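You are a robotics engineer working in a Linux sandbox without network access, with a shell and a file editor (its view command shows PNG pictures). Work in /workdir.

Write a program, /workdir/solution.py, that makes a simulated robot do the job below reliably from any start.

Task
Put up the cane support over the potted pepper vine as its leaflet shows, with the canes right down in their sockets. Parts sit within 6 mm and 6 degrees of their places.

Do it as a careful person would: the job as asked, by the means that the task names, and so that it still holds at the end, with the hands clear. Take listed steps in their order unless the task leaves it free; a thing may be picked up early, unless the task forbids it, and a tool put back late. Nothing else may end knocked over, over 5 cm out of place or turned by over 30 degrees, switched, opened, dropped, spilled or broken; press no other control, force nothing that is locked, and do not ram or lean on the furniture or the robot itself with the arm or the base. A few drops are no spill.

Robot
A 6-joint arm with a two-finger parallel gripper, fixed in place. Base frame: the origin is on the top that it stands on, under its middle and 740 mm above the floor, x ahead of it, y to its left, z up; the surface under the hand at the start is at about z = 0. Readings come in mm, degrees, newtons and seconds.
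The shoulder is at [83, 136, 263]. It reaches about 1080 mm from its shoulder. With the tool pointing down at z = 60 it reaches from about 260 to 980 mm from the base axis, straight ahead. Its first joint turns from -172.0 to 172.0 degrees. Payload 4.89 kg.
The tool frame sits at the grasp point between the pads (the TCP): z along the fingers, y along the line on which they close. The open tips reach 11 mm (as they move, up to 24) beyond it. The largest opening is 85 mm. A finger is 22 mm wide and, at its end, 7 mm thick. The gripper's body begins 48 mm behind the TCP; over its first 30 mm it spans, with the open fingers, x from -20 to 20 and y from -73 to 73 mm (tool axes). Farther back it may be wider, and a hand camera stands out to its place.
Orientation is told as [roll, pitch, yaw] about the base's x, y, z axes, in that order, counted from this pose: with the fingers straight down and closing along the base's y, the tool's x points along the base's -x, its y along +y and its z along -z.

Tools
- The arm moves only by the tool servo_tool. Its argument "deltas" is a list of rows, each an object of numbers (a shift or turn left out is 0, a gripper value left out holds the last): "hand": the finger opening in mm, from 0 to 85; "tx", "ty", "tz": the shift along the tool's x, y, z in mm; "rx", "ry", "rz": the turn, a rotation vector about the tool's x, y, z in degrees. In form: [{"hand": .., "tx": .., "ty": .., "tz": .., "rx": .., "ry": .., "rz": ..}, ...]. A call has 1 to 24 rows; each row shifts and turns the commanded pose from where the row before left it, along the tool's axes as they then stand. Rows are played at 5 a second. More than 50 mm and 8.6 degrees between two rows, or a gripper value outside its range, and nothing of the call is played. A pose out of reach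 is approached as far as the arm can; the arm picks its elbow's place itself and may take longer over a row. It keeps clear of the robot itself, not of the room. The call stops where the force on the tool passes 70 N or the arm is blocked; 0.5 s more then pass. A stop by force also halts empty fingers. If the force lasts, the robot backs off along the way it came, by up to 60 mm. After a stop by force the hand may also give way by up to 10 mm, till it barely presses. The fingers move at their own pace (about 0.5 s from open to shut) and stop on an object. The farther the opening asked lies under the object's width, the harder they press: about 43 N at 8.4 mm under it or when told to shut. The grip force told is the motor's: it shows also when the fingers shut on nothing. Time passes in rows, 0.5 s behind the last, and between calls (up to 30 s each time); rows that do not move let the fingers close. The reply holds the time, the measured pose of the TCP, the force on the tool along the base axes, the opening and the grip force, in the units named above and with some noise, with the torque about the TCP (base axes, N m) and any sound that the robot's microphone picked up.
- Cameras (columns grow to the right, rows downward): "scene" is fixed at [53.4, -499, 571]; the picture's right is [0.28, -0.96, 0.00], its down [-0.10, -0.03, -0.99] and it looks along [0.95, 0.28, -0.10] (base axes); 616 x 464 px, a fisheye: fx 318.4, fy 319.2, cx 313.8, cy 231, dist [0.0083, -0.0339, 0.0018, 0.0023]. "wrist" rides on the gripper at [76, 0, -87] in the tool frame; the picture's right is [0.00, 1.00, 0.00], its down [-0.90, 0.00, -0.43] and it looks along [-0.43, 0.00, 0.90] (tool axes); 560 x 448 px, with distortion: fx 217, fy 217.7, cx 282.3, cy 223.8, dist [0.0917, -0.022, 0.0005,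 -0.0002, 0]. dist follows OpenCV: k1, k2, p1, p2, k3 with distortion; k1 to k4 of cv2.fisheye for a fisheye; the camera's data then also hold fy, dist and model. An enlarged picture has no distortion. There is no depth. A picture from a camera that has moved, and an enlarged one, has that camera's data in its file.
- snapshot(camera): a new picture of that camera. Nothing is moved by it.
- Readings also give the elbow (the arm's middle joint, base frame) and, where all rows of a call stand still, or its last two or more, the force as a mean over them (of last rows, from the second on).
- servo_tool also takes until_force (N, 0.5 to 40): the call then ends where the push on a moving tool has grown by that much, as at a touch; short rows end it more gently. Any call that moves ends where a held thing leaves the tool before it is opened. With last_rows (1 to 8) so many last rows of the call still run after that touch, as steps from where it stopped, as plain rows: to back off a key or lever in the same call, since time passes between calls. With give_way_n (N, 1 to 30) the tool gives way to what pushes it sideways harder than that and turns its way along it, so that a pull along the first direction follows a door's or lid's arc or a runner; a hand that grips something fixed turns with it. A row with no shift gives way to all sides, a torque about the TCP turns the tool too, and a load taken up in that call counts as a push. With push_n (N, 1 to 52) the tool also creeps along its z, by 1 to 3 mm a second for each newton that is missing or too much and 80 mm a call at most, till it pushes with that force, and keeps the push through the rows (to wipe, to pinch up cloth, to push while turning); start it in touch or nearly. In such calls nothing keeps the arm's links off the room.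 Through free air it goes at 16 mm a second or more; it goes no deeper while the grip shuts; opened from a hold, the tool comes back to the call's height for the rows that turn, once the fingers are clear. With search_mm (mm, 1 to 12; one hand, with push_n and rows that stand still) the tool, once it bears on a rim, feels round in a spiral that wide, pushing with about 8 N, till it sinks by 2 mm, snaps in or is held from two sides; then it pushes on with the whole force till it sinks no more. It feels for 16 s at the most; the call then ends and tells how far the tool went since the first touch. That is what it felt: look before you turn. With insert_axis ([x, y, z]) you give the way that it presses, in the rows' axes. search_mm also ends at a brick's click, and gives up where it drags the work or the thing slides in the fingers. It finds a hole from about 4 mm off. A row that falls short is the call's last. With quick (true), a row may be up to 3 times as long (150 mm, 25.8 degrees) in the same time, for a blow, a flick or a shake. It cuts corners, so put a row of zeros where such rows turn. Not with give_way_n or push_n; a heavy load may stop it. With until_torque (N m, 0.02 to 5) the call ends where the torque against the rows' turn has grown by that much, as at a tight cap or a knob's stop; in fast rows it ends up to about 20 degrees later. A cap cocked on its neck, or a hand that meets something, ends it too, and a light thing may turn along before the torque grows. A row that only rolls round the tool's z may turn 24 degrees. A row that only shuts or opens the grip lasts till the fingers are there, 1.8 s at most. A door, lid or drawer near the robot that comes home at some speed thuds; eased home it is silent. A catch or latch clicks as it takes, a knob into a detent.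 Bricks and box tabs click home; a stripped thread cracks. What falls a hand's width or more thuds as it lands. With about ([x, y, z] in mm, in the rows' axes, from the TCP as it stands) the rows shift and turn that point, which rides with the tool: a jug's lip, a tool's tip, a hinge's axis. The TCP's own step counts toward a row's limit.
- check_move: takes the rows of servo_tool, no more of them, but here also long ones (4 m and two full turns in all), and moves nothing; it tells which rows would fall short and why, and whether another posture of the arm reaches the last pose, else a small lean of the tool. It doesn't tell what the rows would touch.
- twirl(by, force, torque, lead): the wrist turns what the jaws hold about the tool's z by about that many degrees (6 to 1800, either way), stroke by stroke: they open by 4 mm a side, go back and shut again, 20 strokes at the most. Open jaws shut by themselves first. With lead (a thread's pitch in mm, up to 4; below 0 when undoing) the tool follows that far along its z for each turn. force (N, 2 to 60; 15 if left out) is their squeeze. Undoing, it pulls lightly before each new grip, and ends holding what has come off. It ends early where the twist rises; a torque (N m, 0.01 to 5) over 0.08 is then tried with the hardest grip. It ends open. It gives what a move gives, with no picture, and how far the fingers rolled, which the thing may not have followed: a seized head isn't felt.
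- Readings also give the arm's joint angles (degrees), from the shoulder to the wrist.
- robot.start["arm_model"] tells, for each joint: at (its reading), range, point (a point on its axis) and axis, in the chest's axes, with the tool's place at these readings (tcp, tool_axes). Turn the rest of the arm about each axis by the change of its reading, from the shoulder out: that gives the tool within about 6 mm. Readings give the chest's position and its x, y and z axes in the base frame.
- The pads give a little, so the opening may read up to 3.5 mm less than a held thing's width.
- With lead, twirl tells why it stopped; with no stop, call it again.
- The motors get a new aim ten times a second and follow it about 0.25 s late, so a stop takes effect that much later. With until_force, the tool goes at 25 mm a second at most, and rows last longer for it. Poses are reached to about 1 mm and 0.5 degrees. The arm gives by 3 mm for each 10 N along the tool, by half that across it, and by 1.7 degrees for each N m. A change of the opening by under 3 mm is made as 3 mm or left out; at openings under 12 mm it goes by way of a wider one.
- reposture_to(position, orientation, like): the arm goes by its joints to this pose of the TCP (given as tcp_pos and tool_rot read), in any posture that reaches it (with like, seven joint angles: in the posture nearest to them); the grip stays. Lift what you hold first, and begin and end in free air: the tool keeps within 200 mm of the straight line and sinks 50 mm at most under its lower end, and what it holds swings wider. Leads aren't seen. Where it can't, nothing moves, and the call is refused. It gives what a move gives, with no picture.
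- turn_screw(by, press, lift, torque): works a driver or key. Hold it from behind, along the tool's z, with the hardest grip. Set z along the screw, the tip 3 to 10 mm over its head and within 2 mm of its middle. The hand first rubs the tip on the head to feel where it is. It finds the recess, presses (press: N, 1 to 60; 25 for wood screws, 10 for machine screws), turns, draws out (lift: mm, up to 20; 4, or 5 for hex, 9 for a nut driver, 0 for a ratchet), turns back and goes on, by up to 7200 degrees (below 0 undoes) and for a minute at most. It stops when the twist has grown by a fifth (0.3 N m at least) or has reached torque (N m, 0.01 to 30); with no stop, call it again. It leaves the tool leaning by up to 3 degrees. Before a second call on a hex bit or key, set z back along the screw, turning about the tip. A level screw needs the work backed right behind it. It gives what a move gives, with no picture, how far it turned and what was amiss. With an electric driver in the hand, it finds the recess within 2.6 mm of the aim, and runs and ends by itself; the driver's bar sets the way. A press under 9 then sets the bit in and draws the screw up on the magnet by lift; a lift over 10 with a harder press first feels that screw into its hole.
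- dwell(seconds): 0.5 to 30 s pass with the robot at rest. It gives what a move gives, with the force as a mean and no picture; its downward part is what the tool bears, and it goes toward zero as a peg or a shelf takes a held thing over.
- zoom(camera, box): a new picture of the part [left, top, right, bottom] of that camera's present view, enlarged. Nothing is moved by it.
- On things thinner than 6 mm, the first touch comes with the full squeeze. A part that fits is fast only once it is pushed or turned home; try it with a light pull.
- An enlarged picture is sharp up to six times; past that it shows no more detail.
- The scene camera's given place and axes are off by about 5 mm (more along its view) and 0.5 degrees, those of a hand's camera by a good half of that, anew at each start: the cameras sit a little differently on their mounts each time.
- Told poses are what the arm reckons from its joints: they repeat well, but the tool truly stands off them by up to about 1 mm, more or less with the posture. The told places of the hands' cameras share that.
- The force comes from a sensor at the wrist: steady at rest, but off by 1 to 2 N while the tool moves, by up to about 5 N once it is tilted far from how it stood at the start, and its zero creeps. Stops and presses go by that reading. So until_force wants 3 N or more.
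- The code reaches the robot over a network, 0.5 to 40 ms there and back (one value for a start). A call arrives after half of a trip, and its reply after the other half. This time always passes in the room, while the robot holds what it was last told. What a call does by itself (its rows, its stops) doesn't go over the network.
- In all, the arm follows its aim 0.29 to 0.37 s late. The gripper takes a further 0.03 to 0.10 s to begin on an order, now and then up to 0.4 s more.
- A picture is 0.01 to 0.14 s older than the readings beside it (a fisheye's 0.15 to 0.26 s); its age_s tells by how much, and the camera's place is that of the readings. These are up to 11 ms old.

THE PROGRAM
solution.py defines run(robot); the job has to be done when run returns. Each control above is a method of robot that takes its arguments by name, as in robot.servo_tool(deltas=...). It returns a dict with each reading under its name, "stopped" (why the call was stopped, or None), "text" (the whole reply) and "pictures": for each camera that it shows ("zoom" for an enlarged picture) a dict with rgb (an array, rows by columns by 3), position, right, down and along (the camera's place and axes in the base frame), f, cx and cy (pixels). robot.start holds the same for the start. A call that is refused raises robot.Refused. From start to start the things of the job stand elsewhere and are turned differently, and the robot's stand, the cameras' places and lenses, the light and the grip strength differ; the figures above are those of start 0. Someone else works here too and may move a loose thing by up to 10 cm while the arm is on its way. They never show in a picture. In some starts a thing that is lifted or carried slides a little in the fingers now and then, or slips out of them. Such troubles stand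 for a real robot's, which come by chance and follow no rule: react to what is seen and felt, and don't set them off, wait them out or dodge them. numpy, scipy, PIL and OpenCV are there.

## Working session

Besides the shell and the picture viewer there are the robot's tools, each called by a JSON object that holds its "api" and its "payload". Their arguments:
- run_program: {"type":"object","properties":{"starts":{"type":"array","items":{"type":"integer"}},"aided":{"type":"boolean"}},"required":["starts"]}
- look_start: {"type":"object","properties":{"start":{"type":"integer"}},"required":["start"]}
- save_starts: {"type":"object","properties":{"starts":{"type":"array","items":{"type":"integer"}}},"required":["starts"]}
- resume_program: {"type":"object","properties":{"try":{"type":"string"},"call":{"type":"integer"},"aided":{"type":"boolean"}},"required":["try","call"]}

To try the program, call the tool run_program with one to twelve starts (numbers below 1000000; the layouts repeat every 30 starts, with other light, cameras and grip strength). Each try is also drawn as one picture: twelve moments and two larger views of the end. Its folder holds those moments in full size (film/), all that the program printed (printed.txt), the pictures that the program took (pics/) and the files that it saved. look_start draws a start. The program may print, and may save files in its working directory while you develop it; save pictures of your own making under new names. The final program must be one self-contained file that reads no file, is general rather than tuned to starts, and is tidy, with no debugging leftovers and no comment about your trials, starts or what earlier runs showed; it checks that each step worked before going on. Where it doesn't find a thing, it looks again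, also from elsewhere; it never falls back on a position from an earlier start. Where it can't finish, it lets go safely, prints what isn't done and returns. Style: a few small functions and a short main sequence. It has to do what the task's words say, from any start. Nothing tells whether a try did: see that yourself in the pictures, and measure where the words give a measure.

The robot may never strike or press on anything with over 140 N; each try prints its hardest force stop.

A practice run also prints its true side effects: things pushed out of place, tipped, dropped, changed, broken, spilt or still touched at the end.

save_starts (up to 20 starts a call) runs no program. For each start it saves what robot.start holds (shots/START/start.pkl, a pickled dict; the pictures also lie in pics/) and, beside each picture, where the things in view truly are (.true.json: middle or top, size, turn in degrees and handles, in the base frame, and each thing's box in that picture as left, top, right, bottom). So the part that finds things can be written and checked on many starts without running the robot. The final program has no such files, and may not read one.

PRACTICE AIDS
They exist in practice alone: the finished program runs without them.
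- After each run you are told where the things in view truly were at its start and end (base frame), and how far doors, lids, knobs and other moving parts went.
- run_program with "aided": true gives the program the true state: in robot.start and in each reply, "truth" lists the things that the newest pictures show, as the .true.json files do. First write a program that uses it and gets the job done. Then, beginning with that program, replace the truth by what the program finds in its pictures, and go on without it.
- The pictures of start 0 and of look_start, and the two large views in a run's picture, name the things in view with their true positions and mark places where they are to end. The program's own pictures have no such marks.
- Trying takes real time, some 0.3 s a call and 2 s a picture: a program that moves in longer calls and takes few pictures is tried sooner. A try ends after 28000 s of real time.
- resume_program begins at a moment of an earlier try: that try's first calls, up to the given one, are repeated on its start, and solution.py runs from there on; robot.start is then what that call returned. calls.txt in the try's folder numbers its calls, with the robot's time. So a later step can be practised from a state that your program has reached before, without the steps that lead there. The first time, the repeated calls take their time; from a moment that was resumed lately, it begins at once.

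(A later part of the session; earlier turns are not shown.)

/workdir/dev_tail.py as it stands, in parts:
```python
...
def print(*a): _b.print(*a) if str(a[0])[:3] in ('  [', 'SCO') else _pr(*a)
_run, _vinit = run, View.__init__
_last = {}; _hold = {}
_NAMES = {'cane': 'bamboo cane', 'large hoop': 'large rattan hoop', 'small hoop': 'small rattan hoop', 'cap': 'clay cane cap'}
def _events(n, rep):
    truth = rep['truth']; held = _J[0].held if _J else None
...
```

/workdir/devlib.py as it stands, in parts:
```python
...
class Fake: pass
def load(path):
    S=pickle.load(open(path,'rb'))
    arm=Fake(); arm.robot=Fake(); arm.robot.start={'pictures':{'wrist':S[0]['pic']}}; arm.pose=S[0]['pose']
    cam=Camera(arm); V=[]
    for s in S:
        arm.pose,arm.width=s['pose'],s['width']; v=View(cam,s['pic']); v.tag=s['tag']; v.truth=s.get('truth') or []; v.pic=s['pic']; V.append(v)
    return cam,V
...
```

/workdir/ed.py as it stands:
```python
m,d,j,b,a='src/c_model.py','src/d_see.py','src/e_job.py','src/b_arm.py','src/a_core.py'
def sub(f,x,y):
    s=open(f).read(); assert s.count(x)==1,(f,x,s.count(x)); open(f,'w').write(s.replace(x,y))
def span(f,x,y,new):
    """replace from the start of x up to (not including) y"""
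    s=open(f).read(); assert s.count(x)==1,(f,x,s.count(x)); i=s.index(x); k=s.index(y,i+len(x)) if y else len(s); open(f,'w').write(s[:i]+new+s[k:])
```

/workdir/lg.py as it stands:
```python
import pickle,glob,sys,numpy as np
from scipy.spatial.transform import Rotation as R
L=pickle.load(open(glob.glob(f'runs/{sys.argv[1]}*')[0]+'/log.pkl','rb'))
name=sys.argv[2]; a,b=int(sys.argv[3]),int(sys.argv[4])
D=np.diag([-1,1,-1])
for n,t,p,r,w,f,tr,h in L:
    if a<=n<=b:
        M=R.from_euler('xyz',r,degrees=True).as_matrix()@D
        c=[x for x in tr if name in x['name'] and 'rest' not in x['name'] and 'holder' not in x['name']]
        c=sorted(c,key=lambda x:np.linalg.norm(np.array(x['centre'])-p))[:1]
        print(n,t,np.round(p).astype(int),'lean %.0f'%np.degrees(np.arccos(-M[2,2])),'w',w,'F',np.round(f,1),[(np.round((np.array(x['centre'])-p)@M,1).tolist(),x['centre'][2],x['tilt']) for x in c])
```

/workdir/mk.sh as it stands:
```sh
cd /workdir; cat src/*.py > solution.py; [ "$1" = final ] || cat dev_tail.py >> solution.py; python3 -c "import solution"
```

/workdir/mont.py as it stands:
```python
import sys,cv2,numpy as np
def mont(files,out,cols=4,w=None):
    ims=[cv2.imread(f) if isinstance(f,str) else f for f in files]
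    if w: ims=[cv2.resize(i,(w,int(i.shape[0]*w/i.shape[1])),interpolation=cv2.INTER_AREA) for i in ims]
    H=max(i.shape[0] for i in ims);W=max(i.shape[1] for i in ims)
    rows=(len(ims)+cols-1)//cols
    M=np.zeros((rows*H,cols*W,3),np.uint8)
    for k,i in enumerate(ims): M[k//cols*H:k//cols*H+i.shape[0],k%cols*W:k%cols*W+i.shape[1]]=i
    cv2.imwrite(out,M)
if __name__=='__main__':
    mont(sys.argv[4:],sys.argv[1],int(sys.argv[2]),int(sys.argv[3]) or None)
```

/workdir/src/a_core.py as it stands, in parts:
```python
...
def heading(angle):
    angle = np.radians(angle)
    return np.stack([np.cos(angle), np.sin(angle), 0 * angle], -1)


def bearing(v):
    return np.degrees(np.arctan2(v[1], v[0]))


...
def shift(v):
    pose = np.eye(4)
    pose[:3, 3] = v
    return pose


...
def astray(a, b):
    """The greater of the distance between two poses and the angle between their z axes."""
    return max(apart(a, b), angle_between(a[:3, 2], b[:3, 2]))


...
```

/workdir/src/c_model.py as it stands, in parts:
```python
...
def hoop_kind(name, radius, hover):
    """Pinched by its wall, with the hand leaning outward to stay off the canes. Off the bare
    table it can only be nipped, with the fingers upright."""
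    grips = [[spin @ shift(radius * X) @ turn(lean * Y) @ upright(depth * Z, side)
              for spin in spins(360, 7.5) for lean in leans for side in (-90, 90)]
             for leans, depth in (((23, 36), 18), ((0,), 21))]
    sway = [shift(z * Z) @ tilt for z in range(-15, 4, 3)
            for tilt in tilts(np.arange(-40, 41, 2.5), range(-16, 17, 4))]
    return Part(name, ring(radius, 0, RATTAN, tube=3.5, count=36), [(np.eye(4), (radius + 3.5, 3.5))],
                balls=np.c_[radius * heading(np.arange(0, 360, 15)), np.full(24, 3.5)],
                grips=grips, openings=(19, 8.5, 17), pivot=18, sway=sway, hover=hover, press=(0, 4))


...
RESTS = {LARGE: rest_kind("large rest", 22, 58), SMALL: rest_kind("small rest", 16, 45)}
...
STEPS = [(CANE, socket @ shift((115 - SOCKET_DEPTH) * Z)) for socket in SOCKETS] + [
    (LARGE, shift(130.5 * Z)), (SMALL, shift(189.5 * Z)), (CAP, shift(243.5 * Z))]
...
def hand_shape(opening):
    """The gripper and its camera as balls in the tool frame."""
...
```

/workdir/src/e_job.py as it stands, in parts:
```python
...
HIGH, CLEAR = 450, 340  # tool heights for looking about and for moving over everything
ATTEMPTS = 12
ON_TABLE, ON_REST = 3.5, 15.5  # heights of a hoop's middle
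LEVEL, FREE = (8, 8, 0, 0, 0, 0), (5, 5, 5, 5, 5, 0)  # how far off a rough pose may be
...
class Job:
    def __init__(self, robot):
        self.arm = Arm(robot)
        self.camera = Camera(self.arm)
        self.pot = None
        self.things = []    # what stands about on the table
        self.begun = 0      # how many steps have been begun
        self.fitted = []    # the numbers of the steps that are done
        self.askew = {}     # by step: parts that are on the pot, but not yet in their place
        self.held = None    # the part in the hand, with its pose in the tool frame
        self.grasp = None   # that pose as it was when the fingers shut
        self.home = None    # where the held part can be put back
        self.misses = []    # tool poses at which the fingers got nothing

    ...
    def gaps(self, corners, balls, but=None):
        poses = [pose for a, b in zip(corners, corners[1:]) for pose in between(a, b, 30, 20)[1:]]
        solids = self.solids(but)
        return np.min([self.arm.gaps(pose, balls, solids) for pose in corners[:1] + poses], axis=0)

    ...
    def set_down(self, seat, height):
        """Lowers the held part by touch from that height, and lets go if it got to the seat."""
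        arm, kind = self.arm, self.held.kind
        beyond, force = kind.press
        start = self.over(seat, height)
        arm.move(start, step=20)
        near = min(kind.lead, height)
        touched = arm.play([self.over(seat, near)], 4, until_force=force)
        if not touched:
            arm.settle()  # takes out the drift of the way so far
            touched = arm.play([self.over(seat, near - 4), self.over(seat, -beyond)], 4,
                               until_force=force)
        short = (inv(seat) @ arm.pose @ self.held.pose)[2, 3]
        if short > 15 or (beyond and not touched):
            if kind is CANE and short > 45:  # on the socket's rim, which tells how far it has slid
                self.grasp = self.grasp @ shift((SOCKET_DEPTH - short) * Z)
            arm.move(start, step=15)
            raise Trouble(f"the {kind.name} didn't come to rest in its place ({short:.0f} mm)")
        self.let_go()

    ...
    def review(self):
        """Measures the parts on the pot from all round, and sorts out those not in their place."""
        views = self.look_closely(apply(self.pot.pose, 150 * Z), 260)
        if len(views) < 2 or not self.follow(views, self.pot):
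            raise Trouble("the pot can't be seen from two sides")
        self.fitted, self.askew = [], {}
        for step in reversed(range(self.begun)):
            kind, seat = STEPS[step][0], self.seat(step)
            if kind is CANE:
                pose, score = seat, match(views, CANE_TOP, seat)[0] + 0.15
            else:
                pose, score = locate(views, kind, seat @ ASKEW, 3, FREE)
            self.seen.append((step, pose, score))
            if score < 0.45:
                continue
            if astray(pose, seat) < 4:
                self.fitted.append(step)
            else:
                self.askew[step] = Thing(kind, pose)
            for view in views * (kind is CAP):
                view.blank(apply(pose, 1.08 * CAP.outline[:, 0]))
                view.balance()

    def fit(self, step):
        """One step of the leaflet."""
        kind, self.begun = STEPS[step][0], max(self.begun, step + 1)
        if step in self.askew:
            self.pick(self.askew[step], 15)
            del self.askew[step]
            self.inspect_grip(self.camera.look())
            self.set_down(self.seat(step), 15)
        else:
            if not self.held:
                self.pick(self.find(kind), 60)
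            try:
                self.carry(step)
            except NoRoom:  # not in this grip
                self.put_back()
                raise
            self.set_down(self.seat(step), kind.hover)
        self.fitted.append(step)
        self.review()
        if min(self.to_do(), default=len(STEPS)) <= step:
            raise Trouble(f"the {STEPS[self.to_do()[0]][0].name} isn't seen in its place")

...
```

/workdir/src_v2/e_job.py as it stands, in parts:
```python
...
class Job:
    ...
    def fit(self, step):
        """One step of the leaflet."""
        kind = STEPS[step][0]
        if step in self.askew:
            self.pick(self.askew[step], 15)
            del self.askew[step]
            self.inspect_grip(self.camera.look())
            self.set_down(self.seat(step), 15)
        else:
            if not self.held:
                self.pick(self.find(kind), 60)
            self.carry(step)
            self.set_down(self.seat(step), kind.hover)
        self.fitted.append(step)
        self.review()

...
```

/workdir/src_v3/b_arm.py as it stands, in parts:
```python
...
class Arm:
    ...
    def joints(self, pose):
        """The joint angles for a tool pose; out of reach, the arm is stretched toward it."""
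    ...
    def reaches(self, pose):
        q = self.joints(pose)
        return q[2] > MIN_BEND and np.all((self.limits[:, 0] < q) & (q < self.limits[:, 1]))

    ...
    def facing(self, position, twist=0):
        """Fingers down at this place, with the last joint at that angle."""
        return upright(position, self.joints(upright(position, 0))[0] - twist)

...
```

```bash
cd /workdir && cp -r src src_v4 && cat > e13.py <<'EOF'
from ed import *
sub(j, '        self.begun = 0      # how many steps have been begun\n', '        self.begun = []     # the number of each step, as often as it was begun\n')
sub(j, '        for step in reversed(range(self.begun)):\n', '        for step in sorted(set(self.begun), reverse=True):\n')
sub(j, '''            if astray(pose, seat) < 4:
                self.fitted.append(step)
''', '''            worth_redoing = step == max(self.begun) and self.begun.count(step) < 3
            if astray(pose, seat) < (NEAT if worth_redoing else GOOD_ENOUGH):
                self.fitted.append(step)
''')
sub(j, '''        kind, self.begun = STEPS[step][0], max(self.begun, step + 1)
''', '''        kind = STEPS[step][0]
        self.begun.append(step)
''')
sub(j, 'ATTEMPTS = 12\n', 'NEAT, GOOD_ENOUGH = 4, 5  # how far from its place a part may be measured, in mm or degrees\nATTEMPTS = 12\n')
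sub(j, '        if short > 15 or (beyond and not touched):\n', '        if short > 15 or not (touched or kind in RESTS):  # a hoop yields before it is felt\n')
sub(m, 'hover=hover, press=(0, 4))', 'hover=hover, press=(1.5, 4))')
EOF
python3 e13.py && grep -n begun src/*.py dev_tail.py exp*.py; sh mk.sh
```

```text
src/e_job.py:20:        self.begun = []     # the number of each step, as often as it was begun
src/e_job.py:350:        for step in sorted(set(self.begun), reverse=True):
src/e_job.py:359:            worth_redoing = step == max(self.begun) and self.begun.count(step) < 3
src/e_job.py:371:        self.begun.append(step)
```

{"api": "run_program", "payload": {"starts": [250,253,258,259,260,261,262,263,264,265,266,267], "aided": true}}

```text
start 250: the program ran to its end; ended at 485 s after 323 calls; force stops 0; side effects: none; picture: runs/055_start250/film.png
truly, at the start (base frame, mm): pepper vine pot middle [466.0, -284.0, 84.0], turned 180.0 degrees; bamboo cane middle [759.0, -203.0, 120.0], turned -171.0 degrees; bamboo cane middle [769.0, -267.0, 120.0], turned -171.0 degrees; bamboo cane middle [779.0, -331.0, 120.0], turned -171.0 degrees; large rattan hoop middle [285.0, -223.0, 16.0], turned -146.0 degrees; small rattan hoop middle [586.0, -444.0, 16.0], turned 158.0 degrees; clay cane cap middle [542.0, -119.0, 17.0], turned -86.0 degrees; large hoop rest middle [285.0, -223.0, 6.0], turned -146.0 degrees
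truly, at the end (base frame, mm): pepper vine pot middle [466.0, -284.0, 84.0], turned 180.0 degrees; bamboo cane middle [434.0, -265.0, 142.0], turned 73.0 degrees; bamboo cane middle [498.0, -266.0, 142.0], turned -25.0 degrees; bamboo cane middle [466.0, -321.0, 142.0], turned 91.0 degrees; large rattan hoop middle [466.0, -284.0, 130.0], turned -95.0 degrees; small rattan hoop middle [466.0, -284.0, 188.0], turned 133.0 degrees; clay cane cap middle [465.0, -285.0, 244.0], turned -112.0 degrees
  [323] The cane support is up.
SCORE 6 ['large  r0 z130 t0', 'small  r0 z188 t0']

start 253: the program ran to its end; ended at 470 s after 315 calls; force stops 0; side effects: none; picture: runs/055_start253/film.png
truly, at the start (base frame, mm): pepper vine pot middle [461.0, -271.0, 84.0], turned -175.0 degrees; bamboo cane middle [746.0, -320.0, 120.0], turned 173.0 degrees; bamboo cane middle [738.0, -384.0, 120.0], turned 173.0 degrees; bamboo cane middle [730.0, -449.0, 120.0], turned 173.0 degrees; large rattan hoop middle [248.0, -248.0, 16.0], turned -172.0 degrees; small rattan hoop middle [630.0, -348.0, 16.0], turned 170.0 degrees; clay cane cap middle [550.0, -511.0, 17.0], turned 177.0 degrees
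truly, at the end (base frame, mm): pepper vine pot middle [461.0, -271.0, 84.0], turned -175.0 degrees; bamboo cane middle [491.0, -249.0, 142.0], turned -41.0 degrees; bamboo cane middle [428.0, -255.0, 142.0], turned 78.0 degrees; bamboo cane middle [464.0, -307.0, 142.0], turned 81.0 degrees; large rattan hoop middle [462.0, -271.0, 130.0], turned 140.0 degrees; small rattan hoop middle [462.0, -271.0, 188.0], turned -163.0 degrees; clay cane cap middle [462.0, -270.0, 244.0], turned 171.0 degrees
  [315] The cane support is up.
SCORE 6 ['large  r1 z130 t2', 'small  r1 z188 t0']

start 258: the program ran to its end; ended at 506 s after 367 calls; force stops 0; side effects: none; picture: runs/055_start258/film.png
truly, at the start (base frame, mm): pepper vine pot middle [420.0, -360.0, 84.0], turned -177.0 degrees; bamboo cane middle [683.0, -382.0, 120.0], turned -129.0 degrees; bamboo cane middle [734.0, -422.0, 120.0], turned -129.0 degrees; bamboo cane middle [785.0, -463.0, 120.0], turned -129.0 degrees; large rattan hoop middle [210.0, -312.0, 16.0], turned -173.0 degrees; small rattan hoop middle [583.0, -409.0, 16.0], turned -172.0 degrees; clay cane cap middle [481.0, -198.0, 17.0], turned 93.0 degrees; pepper vine support leaflet middle [90.0, -573.0, 133.0], turned -179.0 degrees; large hoop rest middle [210.0, -312.0, 6.0], turned -173.0 degrees
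truly, at the end (base frame, mm): pepper vine pot middle [340.0, -376.0, 84.0], turned 180.0 degrees; bamboo cane middle [372.0, -358.0, 142.0], turned -7.0 degrees; bamboo cane middle [308.0, -358.0, 142.0], turned 116.0 degrees; bamboo cane middle [340.0, -413.0, 142.0], turned 136.0 degrees; large rattan hoop middle [340.0, -376.0, 130.0], turned -135.0 degrees; small rattan hoop middle [340.0, -376.0, 188.0], turned -168.0 degrees; clay cane cap middle [340.0, -376.0, 244.0], turned 63.0 degrees; pepper vine support leaflet middle [90.0, -573.0, 133.0], turned -179.0 degrees
  [19] EVENT pepper vine pot [ 420. -360.   84.] -> [ 363. -372.   84.] yaw -177.0 180.0 tilt 0
  [20] EVENT pepper vine pot [ 363. -372.   84.] -> [ 340. -376.   84.] yaw 180.0 180.0 tilt 0
  [29] Trouble: the pictures of the pot don't agree.
  [287] Trouble: the small hoop can't be lined up.
  [367] The cane support is up.
SCORE 6 ['large  r0 z130 t1', 'small  r0 z188 t1']

start 259: the program ran to its end; ended at 13 s after 5 calls; force stops 0; side effects: none; picture: runs/055_start259/film.png
truly, at the start (base frame, mm): pepper vine pot middle [301.0, -479.0, 84.0], turned -85.0 degrees; bamboo cane middle [319.0, -145.0, 120.0], turned -101.0 degrees; bamboo cane middle [383.0, -157.0, 120.0], turned -101.0 degrees; bamboo cane middle [446.0, -169.0, 120.0], turned -101.0 degrees; large rattan hoop middle [313.0, -699.0, 16.0], turned -97.0 degrees; small rattan hoop middle [478.0, -393.0, 16.0], turned -119.0 degrees; clay cane cap middle [149.0, -448.0, 17.0], turned 5.0 degrees
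truly, at the end (base frame, mm): pepper vine pot middle [301.0, -479.0, 84.0], turned -85.0 degrees; bamboo cane middle [319.0, -145.0, 120.0], turned -101.0 degrees; bamboo cane middle [383.0, -157.0, 120.0], turned -101.0 degrees; bamboo cane middle [446.0, -169.0, 120.0], turned -101.0 degrees; large rattan hoop middle [313.0, -699.0, 16.0], turned -97.0 degrees; small rattan hoop middle [478.0, -393.0, 16.0], turned -119.0 degrees; clay cane cap middle [149.0, -448.0, 17.0], turned 5.0 degrees
  [1] Trouble: the pot isn't to be seen.
  [2] Trouble: the pot isn't to be seen.
  [3] Trouble: the pot isn't to be seen.
  [4] Trouble: the pot isn't to be seen.
  [5] Not in place: cane, cane, cane, large hoop, small hoop, cap.
SCORE 0 ['bamboo r334 z120 t0', 'bamboo r332 z120 t0', 'bamboo r342 z120 t0', 'large  r220 z16 t0', 'small  r197 z16 t0', 'clay c r155 z17 t0']

start 260: the program ran to its end; ended at 567 s after 390 calls; force stops 0; side effects: none; picture: runs/055_start260/film.png
truly, at the start (base frame, mm): pepper vine pot middle [372.0, -321.0, 84.0], turned -172.0 degrees; bamboo cane middle [698.0, -220.0, 120.0], turned -179.0 degrees; bamboo cane middle [699.0, -285.0, 120.0], turned -179.0 degrees; bamboo cane middle [701.0, -350.0, 120.0], turned -179.0 degrees; small rattan hoop middle [585.0, -344.0, 16.0], turned 178.0 degrees; clay cane cap middle [521.0, -147.0, 17.0], turned 32.0 degrees; small hoop rest middle [585.0, -344.0, 6.0], turned 178.0 degrees; cane holder middle [700.0, -285.0, 23.0], turned -179.0 degrees
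truly, at the end (base frame, mm): pepper vine pot middle [372.0, -321.0, 84.0], turned -172.0 degrees; bamboo cane middle [377.0, -357.0, 142.0], turned 83.0 degrees; bamboo cane middle [401.0, -298.0, 142.0], turned -24.0 degrees; bamboo cane middle [338.0, -307.0, 142.0], turned 78.0 degrees; large rattan hoop middle [372.0, -321.0, 130.0], turned 175.0 degrees; small rattan hoop middle [372.0, -321.0, 188.0], turned -163.0 degrees; clay cane cap middle [372.0, -321.0, 244.0], turned 5.0 degrees
  [206] INHAND large hoop [ 0. 44. 36.] -> [ 0. 47. 25.] z 137.0 tilt 15 w 8.6
  [224] REVIEW 3 err [0. 1. 0.] tilt 9.7 true 10 z 133.0 match 0.70
  [224] Trouble: the large hoop isn't seen in its place.
  [253] REVIEW 3 err [0. 1. 0.] tilt 9.6 true 10 z 133.0 match 0.67
  [390] The cane support is up.
SCORE 6 ['large  r0 z130 t1', 'small  r0 z188 t2']

start 261: the program ran to its end; ended at 432 s after 304 calls; force stops 0; side effects: none; picture: runs/055_start261/film.png
truly, at the start (base frame, mm): pepper vine pot middle [324.0, -482.0, 84.0], turned -93.0 degrees; bamboo cane middle [322.0, -162.0, 120.0], turned -91.0 degrees; bamboo cane middle [387.0, -163.0, 120.0], turned -91.0 degrees; bamboo cane middle [452.0, -165.0, 120.0], turned -91.0 degrees; large rattan hoop middle [306.0, -667.0, 16.0], turned -93.0 degrees; small rattan hoop middle [543.0, -443.0, 16.0], turned -113.0 degrees; clay cane cap middle [156.0, -362.0, 17.0], turned 162.0 degrees; small hoop rest middle [543.0, -443.0, 6.0], turned -113.0 degrees; cane holder middle [387.0, -163.0, 23.0], turned -91.0 degrees
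truly, at the end (base frame, mm): pepper vine pot middle [324.0, -482.0, 84.0], turned -93.0 degrees; bamboo cane middle [307.0, -450.0, 142.0], turned -158.0 degrees; bamboo cane middle [304.0, -513.0, 142.0], turned 172.0 degrees; bamboo cane middle [361.0, -485.0, 142.0], turned -93.0 degrees; large rattan hoop middle [324.0, -482.0, 130.0], turned -57.0 degrees; small rattan hoop middle [324.0, -482.0, 188.0], turned -139.0 degrees; clay cane cap middle [325.0, -483.0, 244.0], turned 178.0 degrees
  [304] The cane support is up.
SCORE 6 ['large  r0 z130 t2', 'small  r0 z188 t1']

start 262: the program ran to its end; ended at 456 s after 316 calls; force stops 0; side effects: none; picture: runs/055_start262/film.png
truly, at the start (base frame, mm): pepper vine pot middle [368.0, -337.0, 84.0], turned -175.0 degrees; bamboo cane middle [583.0, -144.0, 120.0], turned -128.0 degrees; bamboo cane middle [635.0, -184.0, 120.0], turned -128.0 degrees; bamboo cane middle [686.0, -224.0, 120.0], turned -128.0 degrees; large rattan hoop middle [184.0, -396.0, 16.0], turned 175.0 degrees; small rattan hoop middle [577.0, -413.0, 16.0], turned -157.0 degrees; clay cane cap middle [688.0, -338.0, 17.0], turned 104.0 degrees; cane holder middle [635.0, -184.0, 23.0], turned -128.0 degrees
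truly, at the end (base frame, mm): pepper vine pot middle [368.0, -337.0, 84.0], turned -175.0 degrees; bamboo cane middle [398.0, -316.0, 142.0], turned -1.0 degrees; bamboo cane middle [335.0, -321.0, 142.0], turned 117.0 degrees; bamboo cane middle [371.0, -374.0, 142.0], turned 140.0 degrees; large rattan hoop middle [368.0, -338.0, 130.0], turned -173.0 degrees; small rattan hoop middle [368.0, -337.0, 189.0], turned -178.0 degrees; clay cane cap middle [368.0, -338.0, 244.0], turned 79.0 degrees
  [316] The cane support is up.
SCORE 6 ['large  r1 z130 t2', 'small  r0 z189 t1']

start 263: the program ran to its end; ended at 662 s after 443 calls; force stops 0; side effects: none; picture: runs/055_start263/film.png
truly, at the start (base frame, mm): pepper vine pot middle [373.0, -192.0, 84.0], turned -177.0 degrees; bamboo cane middle [664.0, -205.0, 120.0], turned -145.0 degrees; bamboo cane middle [702.0, -258.0, 120.0], turned -145.0 degrees; bamboo cane middle [739.0, -311.0, 120.0], turned -145.0 degrees; large rattan hoop middle [200.0, -252.0, 16.0], turned -178.0 degrees; small rattan hoop middle [540.0, -380.0, 16.0], turned 178.0 degrees; clay cane cap middle [542.0, -62.0, 17.0], turned 97.0 degrees; small hoop rest middle [540.0, -380.0, 6.0], turned 178.0 degrees; cane holder middle [702.0, -258.0, 23.0], turned -145.0 degrees; large hoop rest middle [200.0, -252.0, 6.0], turned -178.0 degrees
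truly, at the end (base frame, mm): pepper vine pot middle [373.0, -192.0, 84.0], turned -177.0 degrees; bamboo cane middle [427.0, -300.0, 5.0], turned 122.0 degrees; bamboo cane middle [404.0, -171.0, 142.0], turned -18.0 degrees; bamboo cane middle [340.0, -176.0, 142.0], turned 101.0 degrees; large rattan hoop middle [200.0, -252.0, 16.0], turned -178.0 degrees; small rattan hoop middle [540.0, -380.0, 16.0], turned 178.0 degrees; clay cane cap middle [542.0, -62.0, 17.0], turned 97.0 degrees; pepper vine support leaflet middle [126.0, -475.0, 133.0], turned 179.0 degrees
  [45] INHAND cane [  0.  -0. 105.] -> [-144.  -71.  417.] z 120.0 tilt 0 w 0.0
  [45] STOP stopped in row 18: the held thing left the tool; the commanded pose is [526.0, -239.0, 530.5] 0.0
  [45] Trouble: a move fell short (stopped in row 18: the held thing left the tool).
  [211] Trouble: no cane is to be seen.
  [288] Trouble: no cane is to be seen.
  [365] Trouble: no cane is to be seen.
  [442] Trouble: no cane is to be seen.
  [443] Not in place: cane, large hoop, small hoop, cap.
SCORE 2 ['bamboo r121 z5 t90', 'large  r183 z16 t0', 'small  r251 z16 t0', 'clay c r213 z17 t0']

start 264: the program ran to its end; ended at 441 s after 304 calls; force stops 0; side effects: none; picture: runs/055_start264/film.png
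truly, at the start (base frame, mm): pepper vine pot middle [337.0, -482.0, 84.0], turned -100.0 degrees; bamboo cane middle [289.0, -224.0, 120.0], turned -90.0 degrees; bamboo cane middle [354.0, -224.0, 120.0], turned -90.0 degrees; bamboo cane middle [419.0, -224.0, 120.0], turned -90.0 degrees; large rattan hoop middle [354.0, -690.0, 16.0], turned -117.0 degrees; small rattan hoop middle [387.0, -310.0, 16.0], turned -90.0 degrees; clay cane cap middle [504.0, -423.0, 17.0], turned 16.0 degrees; small hoop rest middle [387.0, -310.0, 6.0], turned -90.0 degrees; cane holder middle [354.0, -223.0, 23.0], turned -90.0 degrees
truly, at the end (base frame, mm): pepper vine pot middle [337.0, -482.0, 84.0], turned -100.0 degrees; bamboo cane middle [313.0, -510.0, 142.0], turned -167.0 degrees; bamboo cane middle [325.0, -447.0, 142.0], turned -152.0 degrees; bamboo cane middle [373.0, -488.0, 142.0], turned -99.0 degrees; large rattan hoop middle [338.0, -482.0, 130.0], turned -60.0 degrees; small rattan hoop middle [338.0, -482.0, 188.0], turned -102.0 degrees; clay cane cap middle [337.0, -482.0, 244.0], turned 3.0 degrees
  [304] The cane support is up.
SCORE 6 ['large  r1 z130 t2', 'small  r1 z188 t1']

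start 265: the program ran to its end; ended at 475 s after 311 calls; force stops 0; side effects: none; picture: runs/055_start265/film.png
truly, at the start (base frame, mm): pepper vine pot middle [416.0, -361.0, 84.0], turned 180.0 degrees; bamboo cane middle [690.0, -315.0, 120.0], turned 173.0 degrees; bamboo cane middle [682.0, -379.0, 120.0], turned 173.0 degrees; bamboo cane middle [674.0, -444.0, 120.0], turned 173.0 degrees; large rattan hoop middle [228.0, -289.0, 16.0], turned -156.0 degrees; small rattan hoop middle [575.0, -477.0, 16.0], turned -178.0 degrees; clay cane cap middle [470.0, -524.0, 17.0], turned -142.0 degrees; cane holder middle [683.0, -379.0, 23.0], turned 173.0 degrees; small hoop rest middle [575.0, -477.0, 6.0], turned -178.0 degrees; large hoop rest middle [228.0, -289.0, 6.0], turned -156.0 degrees
truly, at the end (base frame, mm): pepper vine pot middle [416.0, -361.0, 84.0], turned 180.0 degrees; bamboo cane middle [415.0, -398.0, 142.0], turned 75.0 degrees; bamboo cane middle [448.0, -343.0, 142.0], turned -33.0 degrees; bamboo cane middle [384.0, -342.0, 142.0], turned 70.0 degrees; large rattan hoop middle [416.0, -361.0, 130.0], turned 150.0 degrees; small rattan hoop middle [416.0, -361.0, 188.0], turned -178.0 degrees; clay cane cap middle [415.0, -363.0, 244.0], turned -118.0 degrees
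  [311] The cane support is up.
SCORE 6 ['large  r0 z130 t1', 'small  r0 z188 t1']

start 266: the program ran to its end; ended at 452 s after 312 calls; force stops 0; side effects: none; picture: runs/055_start266/film.png
truly, at the start (base frame, mm): pepper vine pot middle [416.0, -360.0, 84.0], turned 178.0 degrees; bamboo cane middle [677.0, -318.0, 120.0], turned -150.0 degrees; bamboo cane middle [710.0, -374.0, 120.0], turned -150.0 degrees; bamboo cane middle [742.0, -430.0, 120.0], turned -150.0 degrees; large rattan hoop middle [235.0, -269.0, 16.0], turned 164.0 degrees; small rattan hoop middle [460.0, -545.0, 16.0], turned 156.0 degrees; clay cane cap middle [610.0, -212.0, 17.0], turned 159.0 degrees; pepper vine support leaflet middle [126.0, -573.0, 133.0], turned 179.0 degrees; large hoop rest middle [235.0, -269.0, 6.0], turned 164.0 degrees; small hoop rest middle [460.0, -545.0, 6.0], turned 156.0 degrees
truly, at the end (base frame, mm): pepper vine pot middle [416.0, -360.0, 84.0], turned 178.0 degrees; bamboo cane middle [448.0, -343.0, 142.0], turned -8.0 degrees; bamboo cane middle [385.0, -341.0, 142.0], turned 95.0 degrees; bamboo cane middle [414.0, -397.0, 142.0], turned 119.0 degrees; large rattan hoop middle [416.0, -360.0, 130.0], turned -124.0 degrees; small rattan hoop middle [416.0, -360.0, 188.0], turned 130.0 degrees; clay cane cap middle [415.0, -361.0, 244.0], turned 132.0 degrees
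  [161] CHECK  no clear posture reaches the last pose from here; it does with the tool turned by [-14.0, 2.0, -5.0] degrees about the base axes)
  [162] CHECK  no clear posture reaches the last pose from here; it does with the tool turned by [-14.0, 2.0, -5.0] degrees about the base axes)
  [227] EXAM z 16.0 tilt 0 rough [-1.  1. -0.] err [-1.   1.5 -0.5] 0.0 match 0.92 views 2
  [312] The cane support is up.
SCORE 6 ['large  r0 z130 t3', 'small  r0 z188 t0']

start 267: the program ran to its end; ended at 475 s after 316 calls; force stops 0; side effects: none; picture: runs/055_start267/film.png
truly, at the start (base frame, mm): pepper vine pot middle [475.0, -241.0, 84.0], turned 176.0 degrees; bamboo cane middle [755.0, -171.0, 120.0], turned -174.0 degrees; bamboo cane middle [761.0, -235.0, 120.0], turned -174.0 degrees; bamboo cane middle [768.0, -300.0, 120.0], turned -174.0 degrees; large rattan hoop middle [276.0, -270.0, 16.0], turned -173.0 degrees; small rattan hoop middle [638.0, -304.0, 16.0], turned -167.0 degrees; clay cane cap middle [630.0, -83.0, 17.0], turned -21.0 degrees; pepper vine support leaflet middle [200.0, -487.0, 133.0], turned 180.0 degrees; large hoop rest middle [276.0, -270.0, 6.0], turned -173.0 degrees
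truly, at the end (base frame, mm): pepper vine pot middle [475.0, -241.0, 84.0], turned 176.0 degrees; bamboo cane middle [444.0, -221.0, 142.0], turned 70.0 degrees; bamboo cane middle [508.0, -225.0, 142.0], turned -38.0 degrees; bamboo cane middle [472.0, -278.0, 142.0], turned 91.0 degrees; large rattan hoop middle [475.0, -241.0, 130.0], turned -74.0 degrees; small rattan hoop middle [475.0, -241.0, 188.0], turned -173.0 degrees; clay cane cap middle [475.0, -241.0, 244.0], turned -29.0 degrees
  [288] INHAND cap [ 2. -0.  6.] -> [ 4.  0. 11.] z 329.0 tilt 2 w 57.6
  [316] The cane support is up.
SCORE 6 ['large  r0 z130 t3', 'small  r0 z188 t1']
```

```bash
cd /workdir && cat runs/055_start259/calls.txt | cut -c1-250; python3 - <<'EOF'
import pickle, numpy as np
np.set_printoptions(precision=1, suppress=True)
S=pickle.load(open('runs/055_start259/shots.pkl','rb'))
print(S[0]['pose'])
EOF
python3 lg.py 055_start263 bamboo 38 50; sed -n 1,60p devlib.py
```

```text
1 1.1 s dwell
2 4.2 s dwell
3 7.2 s dwell
4 10.1 s dwell
5 12.9 s servo_tool
[[  -1.     0.     0.  -175.3]
 [   0.     1.     0.  -756.1]
 [  -0.     0.    -1.   341.7]
 [   0.     0.     0.     1. ]]
38 62.5 [ 666 -204  265] lean 0 w 36.0 F [ 0.1  0.  -0.2] [([1.0, 2.1, 145.1], 120.0, 0)]
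39 65.3 [ 666 -204  225] lean 0 w 36.0 F [-0.3  0.3 -0.3] [([0.8, 2.0, 105.4], 120.0, 0)]
40 66.5 [ 666 -204  225] lean 0 w 8.8 F [-0.3  0.3  0.2] [([0.9, 0.9, 105.4], 120.0, 0)]
41 67.5 [ 666 -204  225] lean 0 w 8.8 F [-0.1  0.1  0.1] [([0.9, 0.9, 105.4], 120.0, 0)]
42 68.4 [ 666 -204  225] lean 0 w 8.8 F [-0.3  0.1  0.3] [([0.9, 0.9, 105.4], 120.0, 0)]
43 69.8 [ 665 -204  286] lean 0 w 8.8 F [-0.3  0.  -1. ] [([-0.0, 0.6, 105.5], 180.0, 0)]
45 74.1 [ 526 -239  530] lean 5 w 0.0 F [ 0.2  0.2 -0.7] [([-144.3, -71.5, 417.0], 120.0, 0)]
46 75.1 [ 526 -239  530] lean 5 w 0.0 F [ 0.1  0.1 -0.7] [([-144.7, -72.3, 416.5], 120.0, 0)]
47 76.0 [ 526 -239  530] lean 5 w 0.0 F [ 0.5  0.3 -0.7] [([-144.7, -72.3, 416.5], 120.0, 0)]
48 77.4 [ 526 -239  530] lean 5 w 84.8 F [ 0.5  0.3 -0.6] [([-144.7, -72.3, 416.5], 120.0, 0)]
50 80.7 [ 373 -191  449] lean 0 w 84.8 F [ 0.2  0.  -0.3] [([79.2, -92.9, 444.0], 5.0, 90)]
import pickle,glob,time,importlib,sys
exec(''.join(open(f).read() for f in sorted(glob.glob('/workdir/src/*.py'))))
from mont import mont
class Fake: pass
def load(path):
    S=pickle.load(open(path,'rb'))
    arm=Fake(); arm.robot=Fake(); arm.robot.start={'pictures':{'wrist':S[0]['pic']}}; arm.pose=S[0]['pose']
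    cam=Camera(arm); V=[]
    for s in S:
        arm.pose,arm.width=s['pose'],s['width']; v=View(cam,s['pic']); v.tag=s['tag']; v.truth=s.get('truth') or []; v.pic=s['pic']; V.append(v)
    return cam,V
def tru(V,name):
    out={}
    for v in V:
        for t in v.truth:
            if name in t['name']: out[tuple(np.round(np.array(t['centre'])/8))]=t
    return list(out.values())
def draw(v,items,k=1,mask=True):
    im=np.nan_to_num(v.rgb)[...,::-1].copy()
    if mask: im[v.hidden>0]=im[v.hidden>0]*.7+[50,0,0]
    im=cv2.resize(np.clip(im,0,255).astype(np.uint8),None,fx=k,fy=k,interpolation=cv2.INTER_CUBIC)
    for kind,pose in items:
        if kind.outline is None: continue
        p,o,sh=v.silhouette(kind.outline,pose[None])
        for u,w in (v.pixels(p[0][sh[0]])+.5)*k-.5:
            if abs(u)+abs(w)<5000: cv2.circle(im,(int(round(u)),int(round(w))),1,(255,255,0),-1)
    return im
def fmt(P): return str(np.round(P[:3,3],1).tolist())+' yaw %.1f tilt %.1f'%(bearing(P[:3,0]),angle_between(P[:3,2],Z))
KINDS={k.name:k for k in (POT,CANE,LARGE,SMALL,CAP,HOLDER,LEAFLET,*RESTS.values())}
def load2(run):
    """views with the mounts and white that the program ended with"""
    path=glob.glob(f'/workdir/runs/{run}*')[0]+'/shots.pkl'
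    S=pickle.load(open(path,'rb'))
    arm=Fake(); arm.robot=Fake(); arm.robot.start={'pictures':{'wrist':S[0]['pic']}}; arm.pose=S[0]['pose']
    cam=Camera(arm); cam.mount0=cam.mount; cam.mount=S[-1]['mount']; cam.white=S[-1]['white']; V=[]
    for s in S:
        arm.pose,arm.width=s['pose'],s['width']; v=View(cam,s['pic']); v.tag=s['tag']; v.truth=s.get('truth') or []; v.s=s; V.append(v)
    return cam,V
def beliefs(v):
    s=v.s; it=[(KINDS[n],p) for n,p in s.get('things',[]) if n in KINDS]
    if s.get('held'): it.append((KINDS[s['held'][0]],s['pose']@s['held'][1]))
    if it: it+=[(KINDS[n],it[0][1]@p) for n,p in s.get('fitted',[])]
    return it
```

{"api": "save_starts", "payload": {"starts": [259]}}

```text
shots/259: start.pkl, pics/000_scene.true.json, pics/000_wrist.true.json
```

View /workdir/runs/055_start263/film.png

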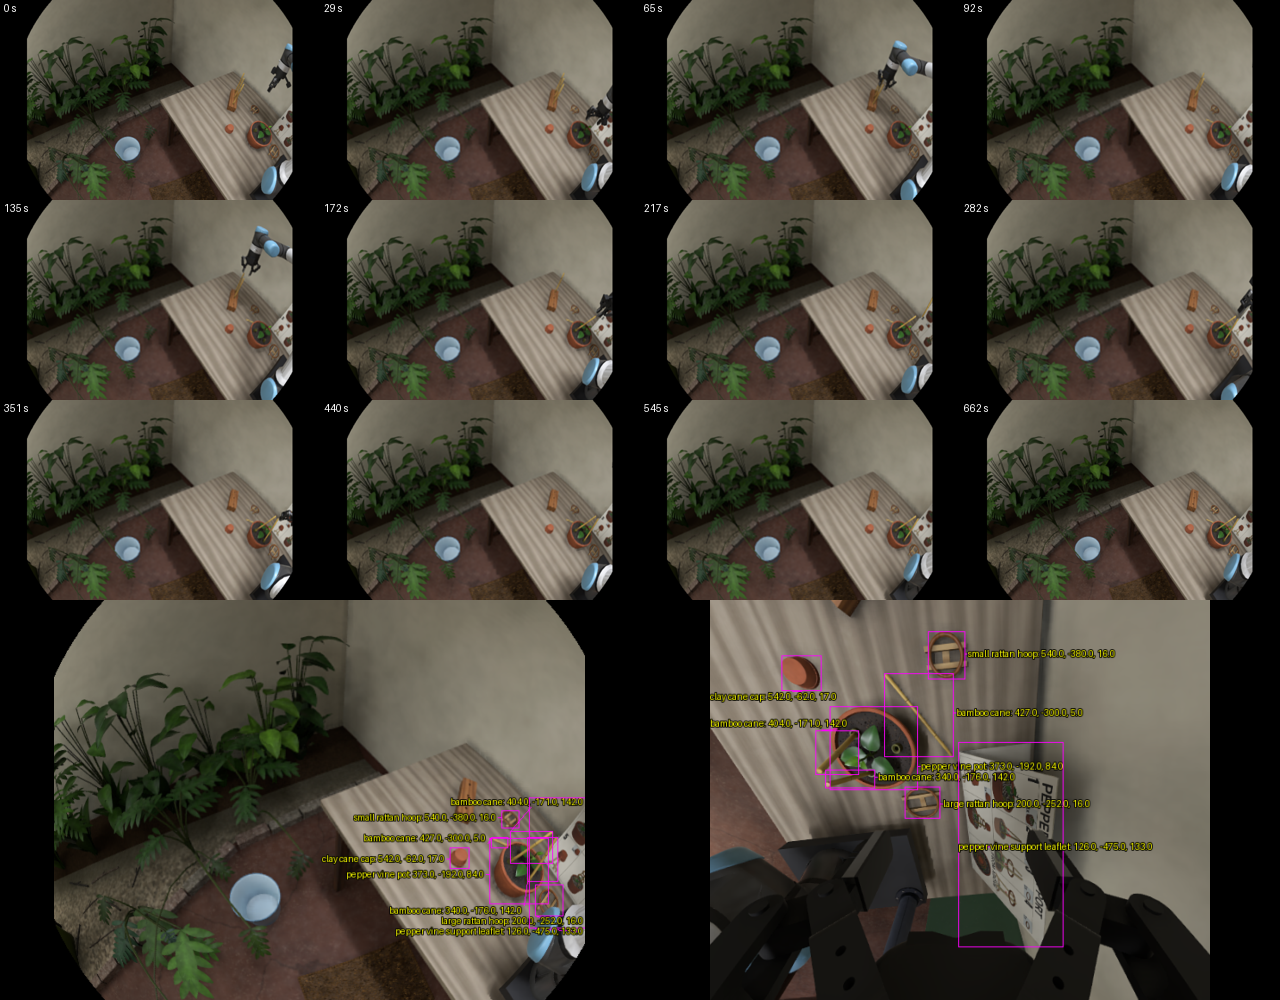

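```bash
cd /workdir && cat > t28.py <<'EOF'
from devlib import *
np.set_printoptions(precision=1, suppress=True, linewidth=200)
st=pickle.load(open('shots/259/start.pkl','rb'))
print({k:v for k,v in st.items() if k in('tcp_pos','tool_rot','joint angles','elbow','chest position')})
r=Fake(); r.start=st; st.setdefault('stopped',None)
job=Job(r); arm=job.arm
print(arm.joints(arm.pose), arm.limits.T)
here=arm.pose[:3,3]
for radius, swing in ((480, 0), (400, 30), (400, -30), (400, -60)):
    spot = heading(bearing(here) + swing) * min(np.hypot(*here[:2]), radius)
    for twist in (arm.joints(arm.pose)[5],120,0,-120):
        goal = arm.facing(spot, twist) @ shift(-HIGH * Z)
        route=arm.route(goal,CLEAR); balls=hand_shape(85)
        print(spot,round(twist),arm.reaches(goal),arm.joints(goal),job.gaps(route[:1],balls),job.gaps(route,balls))
EOF
python3 t28.py; ls shots | wc -l; ls shots
```

```text
{'tcp_pos': [-175.3, -756.1, 341.7], 'tool_rot': [0.0, 0.0, 0.0], 'joint angles': [-117.0, 42.7, 0.0, 46.1, 88.8, 90.0, -117.0], 'elbow': [-65.0, -260.0, 575.1], 'chest position': [-0.2, 0.0, 263.1]}
[-117.    42.8   46.    88.7   90.  -117. ] [[-166.  -91.    6.  -62. -166. -171.]
 [ 166.  108.  160.  269.  166.  171.]]
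[-108.4 -467.6   -0. ] -117 True [-125.4   -1.8   91.2   89.4   90.  -117. ] [113.1  11.1   4.8  65. ] [113.1  11.1 -68.   65. ]
[-108.4 -467.6   -0. ] 120 True [-125.4   -1.8   91.2   89.4   90.   120. ] [113.1  11.1   4.8  65. ] [113.1  11.1 -68.   65. ]
[-108.4 -467.6   -0. ] 0 True [-125.4   -1.8   91.2   89.4   90.    -0. ] [113.1  11.1   4.8  65. ] [113.1  11.1 -68.   65. ]
[-108.4 -467.6   -0. ] -120 True [-125.4   -1.8   91.2   89.4   90.  -120. ] [113.1  11.1   4.8  65. ] [113.1  11.1 -68.   65. ]
[ 116.6 -382.6   -0. ] -117 True [-101.8  -17.6  104.1   86.5   90.  -117. ] [113.1  11.1   4.8  65. ] [113.1  11.1 -25.5  65. ]
[ 116.6 -382.6   -0. ] 120 True [-101.8  -17.6  104.1   86.5   90.   120. ] [113.1  11.1   4.8  65. ] [113.1  11.1 -25.4  65. ]
[ 116.6 -382.6   -0. ] 0 True [-101.8  -17.6  104.1   86.5   90.    -0. ] [113.1  11.1   4.8  65. ] [113.1  11.1 -25.3  65. ]
[ 116.6 -382.6   -0. ] -120 True [-101.8  -17.6  104.1   86.5   90.  -120. ] [113.1  11.1   4.8  65. ] [113.1  11.1 -25.5  65. ]
[-273.1 -292.3   -0. ] -117 True [-156.3   -9.4   98.    88.6   90.  -117. ] [113.1  11.1   4.8  65. ] [113.1  11.1 -80.5  65. ]
[-273.1 -292.3   -0. ] 120 True [-156.3   -9.4   98.    88.6   90.   120. ] [113.1  11.1   4.8  65. ] [113.1  11.1 -80.   65. ]
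[-273.1 -292.3   -0. ] 0 True [-156.3   -9.4   98.    88.6   90.    -0. ] [113.1  11.1   4.8  65. ] [113.1  11.1 -80.8  65. ]
[-273.1 -292.3   -0. ] -120 True [-156.3   -9.4   98.    88.6   90.  -120. ] [113.1  11.1   4.8  65. ] [113.1  11.1 -80.5  65. ]
[-382.6 -116.6   -0. ] -117 False [-182.3   -7.4   96.3   88.9   90.  -117. ] [113.1  11.1   4.8  65. ] [113.1  11.1 -79.6  65. ]
[-382.6 -116.6   -0. ] 120 False [-182.3   -7.4   96.3   88.9   90.   120. ] [113.1  11.1   4.8  65. ] [113.1  11.1 -80.3  65. ]
[-382.6 -116.6   -0. ] 0 False [-182.3   -7.4   96.3   88.9   90.     0. ] [113.1  11.1   4.8  65. ] [113.1  11.1 -79.9  65. ]
[-382.6 -116.6   -0. ] -120 False [-182.3   -7.4   96.3   88.9   90.  -120. ] [113.1  11.1   4.8  65. ] [113.1  11.1 -79.6  65. ]
41
0
1
10
11
12
13
14
15
16
17
18
19
2
20
21
22
23
24
25
259
26
27
28
29
3
30
31
32
36
37
39
4
5
6
60
61
66
67
7
8
9
```

{"api": "look_start", "payload": {"start": 259}}

```text
t: 0.0
tcp_pos: [-175.3, -756.1, 341.7]
tool_rot: [0.0, 0.0, 0.0]
ft_force: [0.0, 0.0, 0.0]
wrist_torque: [0.0, 0.0, 0.0]
width: 85.2
grip_force: 0.0
joint angles: [-117.0, 42.7, 0.0, 46.1, 88.8, 90.0, -117.0]
elbow: [-65.0, -260.0, 575.1]
chest position: [-0.2, 0.0, 263.1]
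chest axes: [[1.0, 0.0, 0.0], [0.0, 1.0, 0.0], [0.0, 0.0, 1.0]]
pictures: runs/057_start259/pics/000_scene.png, runs/057_start259/pics/000_wrist.png
```

View /workdir/runs/057_start259/pics/000_scene.png

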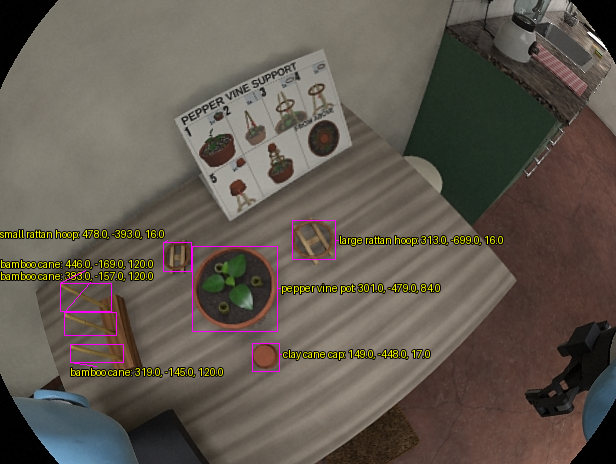

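```bash
cd /workdir && python3 - <<'EOF'
import pickle, numpy as np, glob
np.set_printoptions(precision=0, suppress=True)
seen={}
for d in sorted(glob.glob('runs/0*')):
    try: L=pickle.load(open(d+'/log.pkl','rb'))
    except Exception: continue
    s=int(d.split('start')[1])
    if L and L[0][1]<3:
        pot=[t for t in L[0][6] if t['name']=='pepper vine pot']
        seen[s]=(np.array(L[0][2]),L[0][3],pot[0]['centre'] if pot else None)
for s in glob.glob('shots/*'):
    st=pickle.load(open(s+'/start.pkl','rb')); seen.setdefault(int(s[6:]),(np.array(st['tcp_pos']),st['tool_rot'],None))
out=[]
for s,(p,r,pot) in seen.items(): out.append((round(np.degrees(np.arctan2(p[1],p[0]))),round(np.hypot(*p[:2])),int(p[2]),s,s%30))
out.sort(); print(len(out)); print(out[:25]); print(out[-12:]); print('r',min(o[1] for o in out),max(o[1] for o in out),'z',min(o[2] for o in out),max(o[2] for o in out), {tuple(v[1]) for v in seen.values() if max(map(abs,v[1]))>1})
print([o for o in out if o[4]==19])
EOF
```

```text
115
[(-103, 776, 341, 259, 19), (-95, 560, 360, 201, 21), (-90, 471, 366, 39, 9), (-88, 602, 375, 11, 11), (-87, 517, 386, 21, 21), (-80, 559, 332, 231, 21), (-80, 559, 337, 18, 18), (-77, 467, 378, 9, 9), (-74, 495, 369, 60, 0), (-74, 630, 366, 234, 24), (-73, 585, 298, 222, 12), (-70, 549, 319, 228, 18), (-69, 616, 342, 61, 1), (-67, 462, 351, 10, 10), (-67, 614, 294, 215, 5), (-66, 501, 280, 12, 12), (-65, 540, 355, 220, 10), (-65, 638, 315, 249, 9), (-63, 495, 374, 19, 19), (-63, 561, 384, 233, 23), (-62, 456, 346, 236, 26), (-62, 541, 315, 230, 20), (-62, 561, 371, 237, 27), (-62, 637, 350, 25, 25), (-61, 489, 354, 258, 18)]
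[(2, 620, 311, 26, 26), (6, 496, 285, 253, 13), (6, 519, 382, 67, 7), (7, 495, 326, 0, 0), (9, 471, 349, 225, 15), (10, 566, 297, 206, 26), (11, 433, 351, 203, 23), (11, 477, 449, 151, 1), (16, 621, 336, 37, 7), (21, 581, 345, 207, 27), (22, 515, 353, 246, 6), (31, 566, 348, 7, 7)]
r 433 776 z 280 450 {(-0.3, -0.2, -1.6), (0.1, -0.1, -2.5), (-0.1, 0.2, -3.8)}
[(-103, 776, 341, 259, 19), (-63, 495, 374, 19, 19), (-42, 621, 326, 229, 19)]
```

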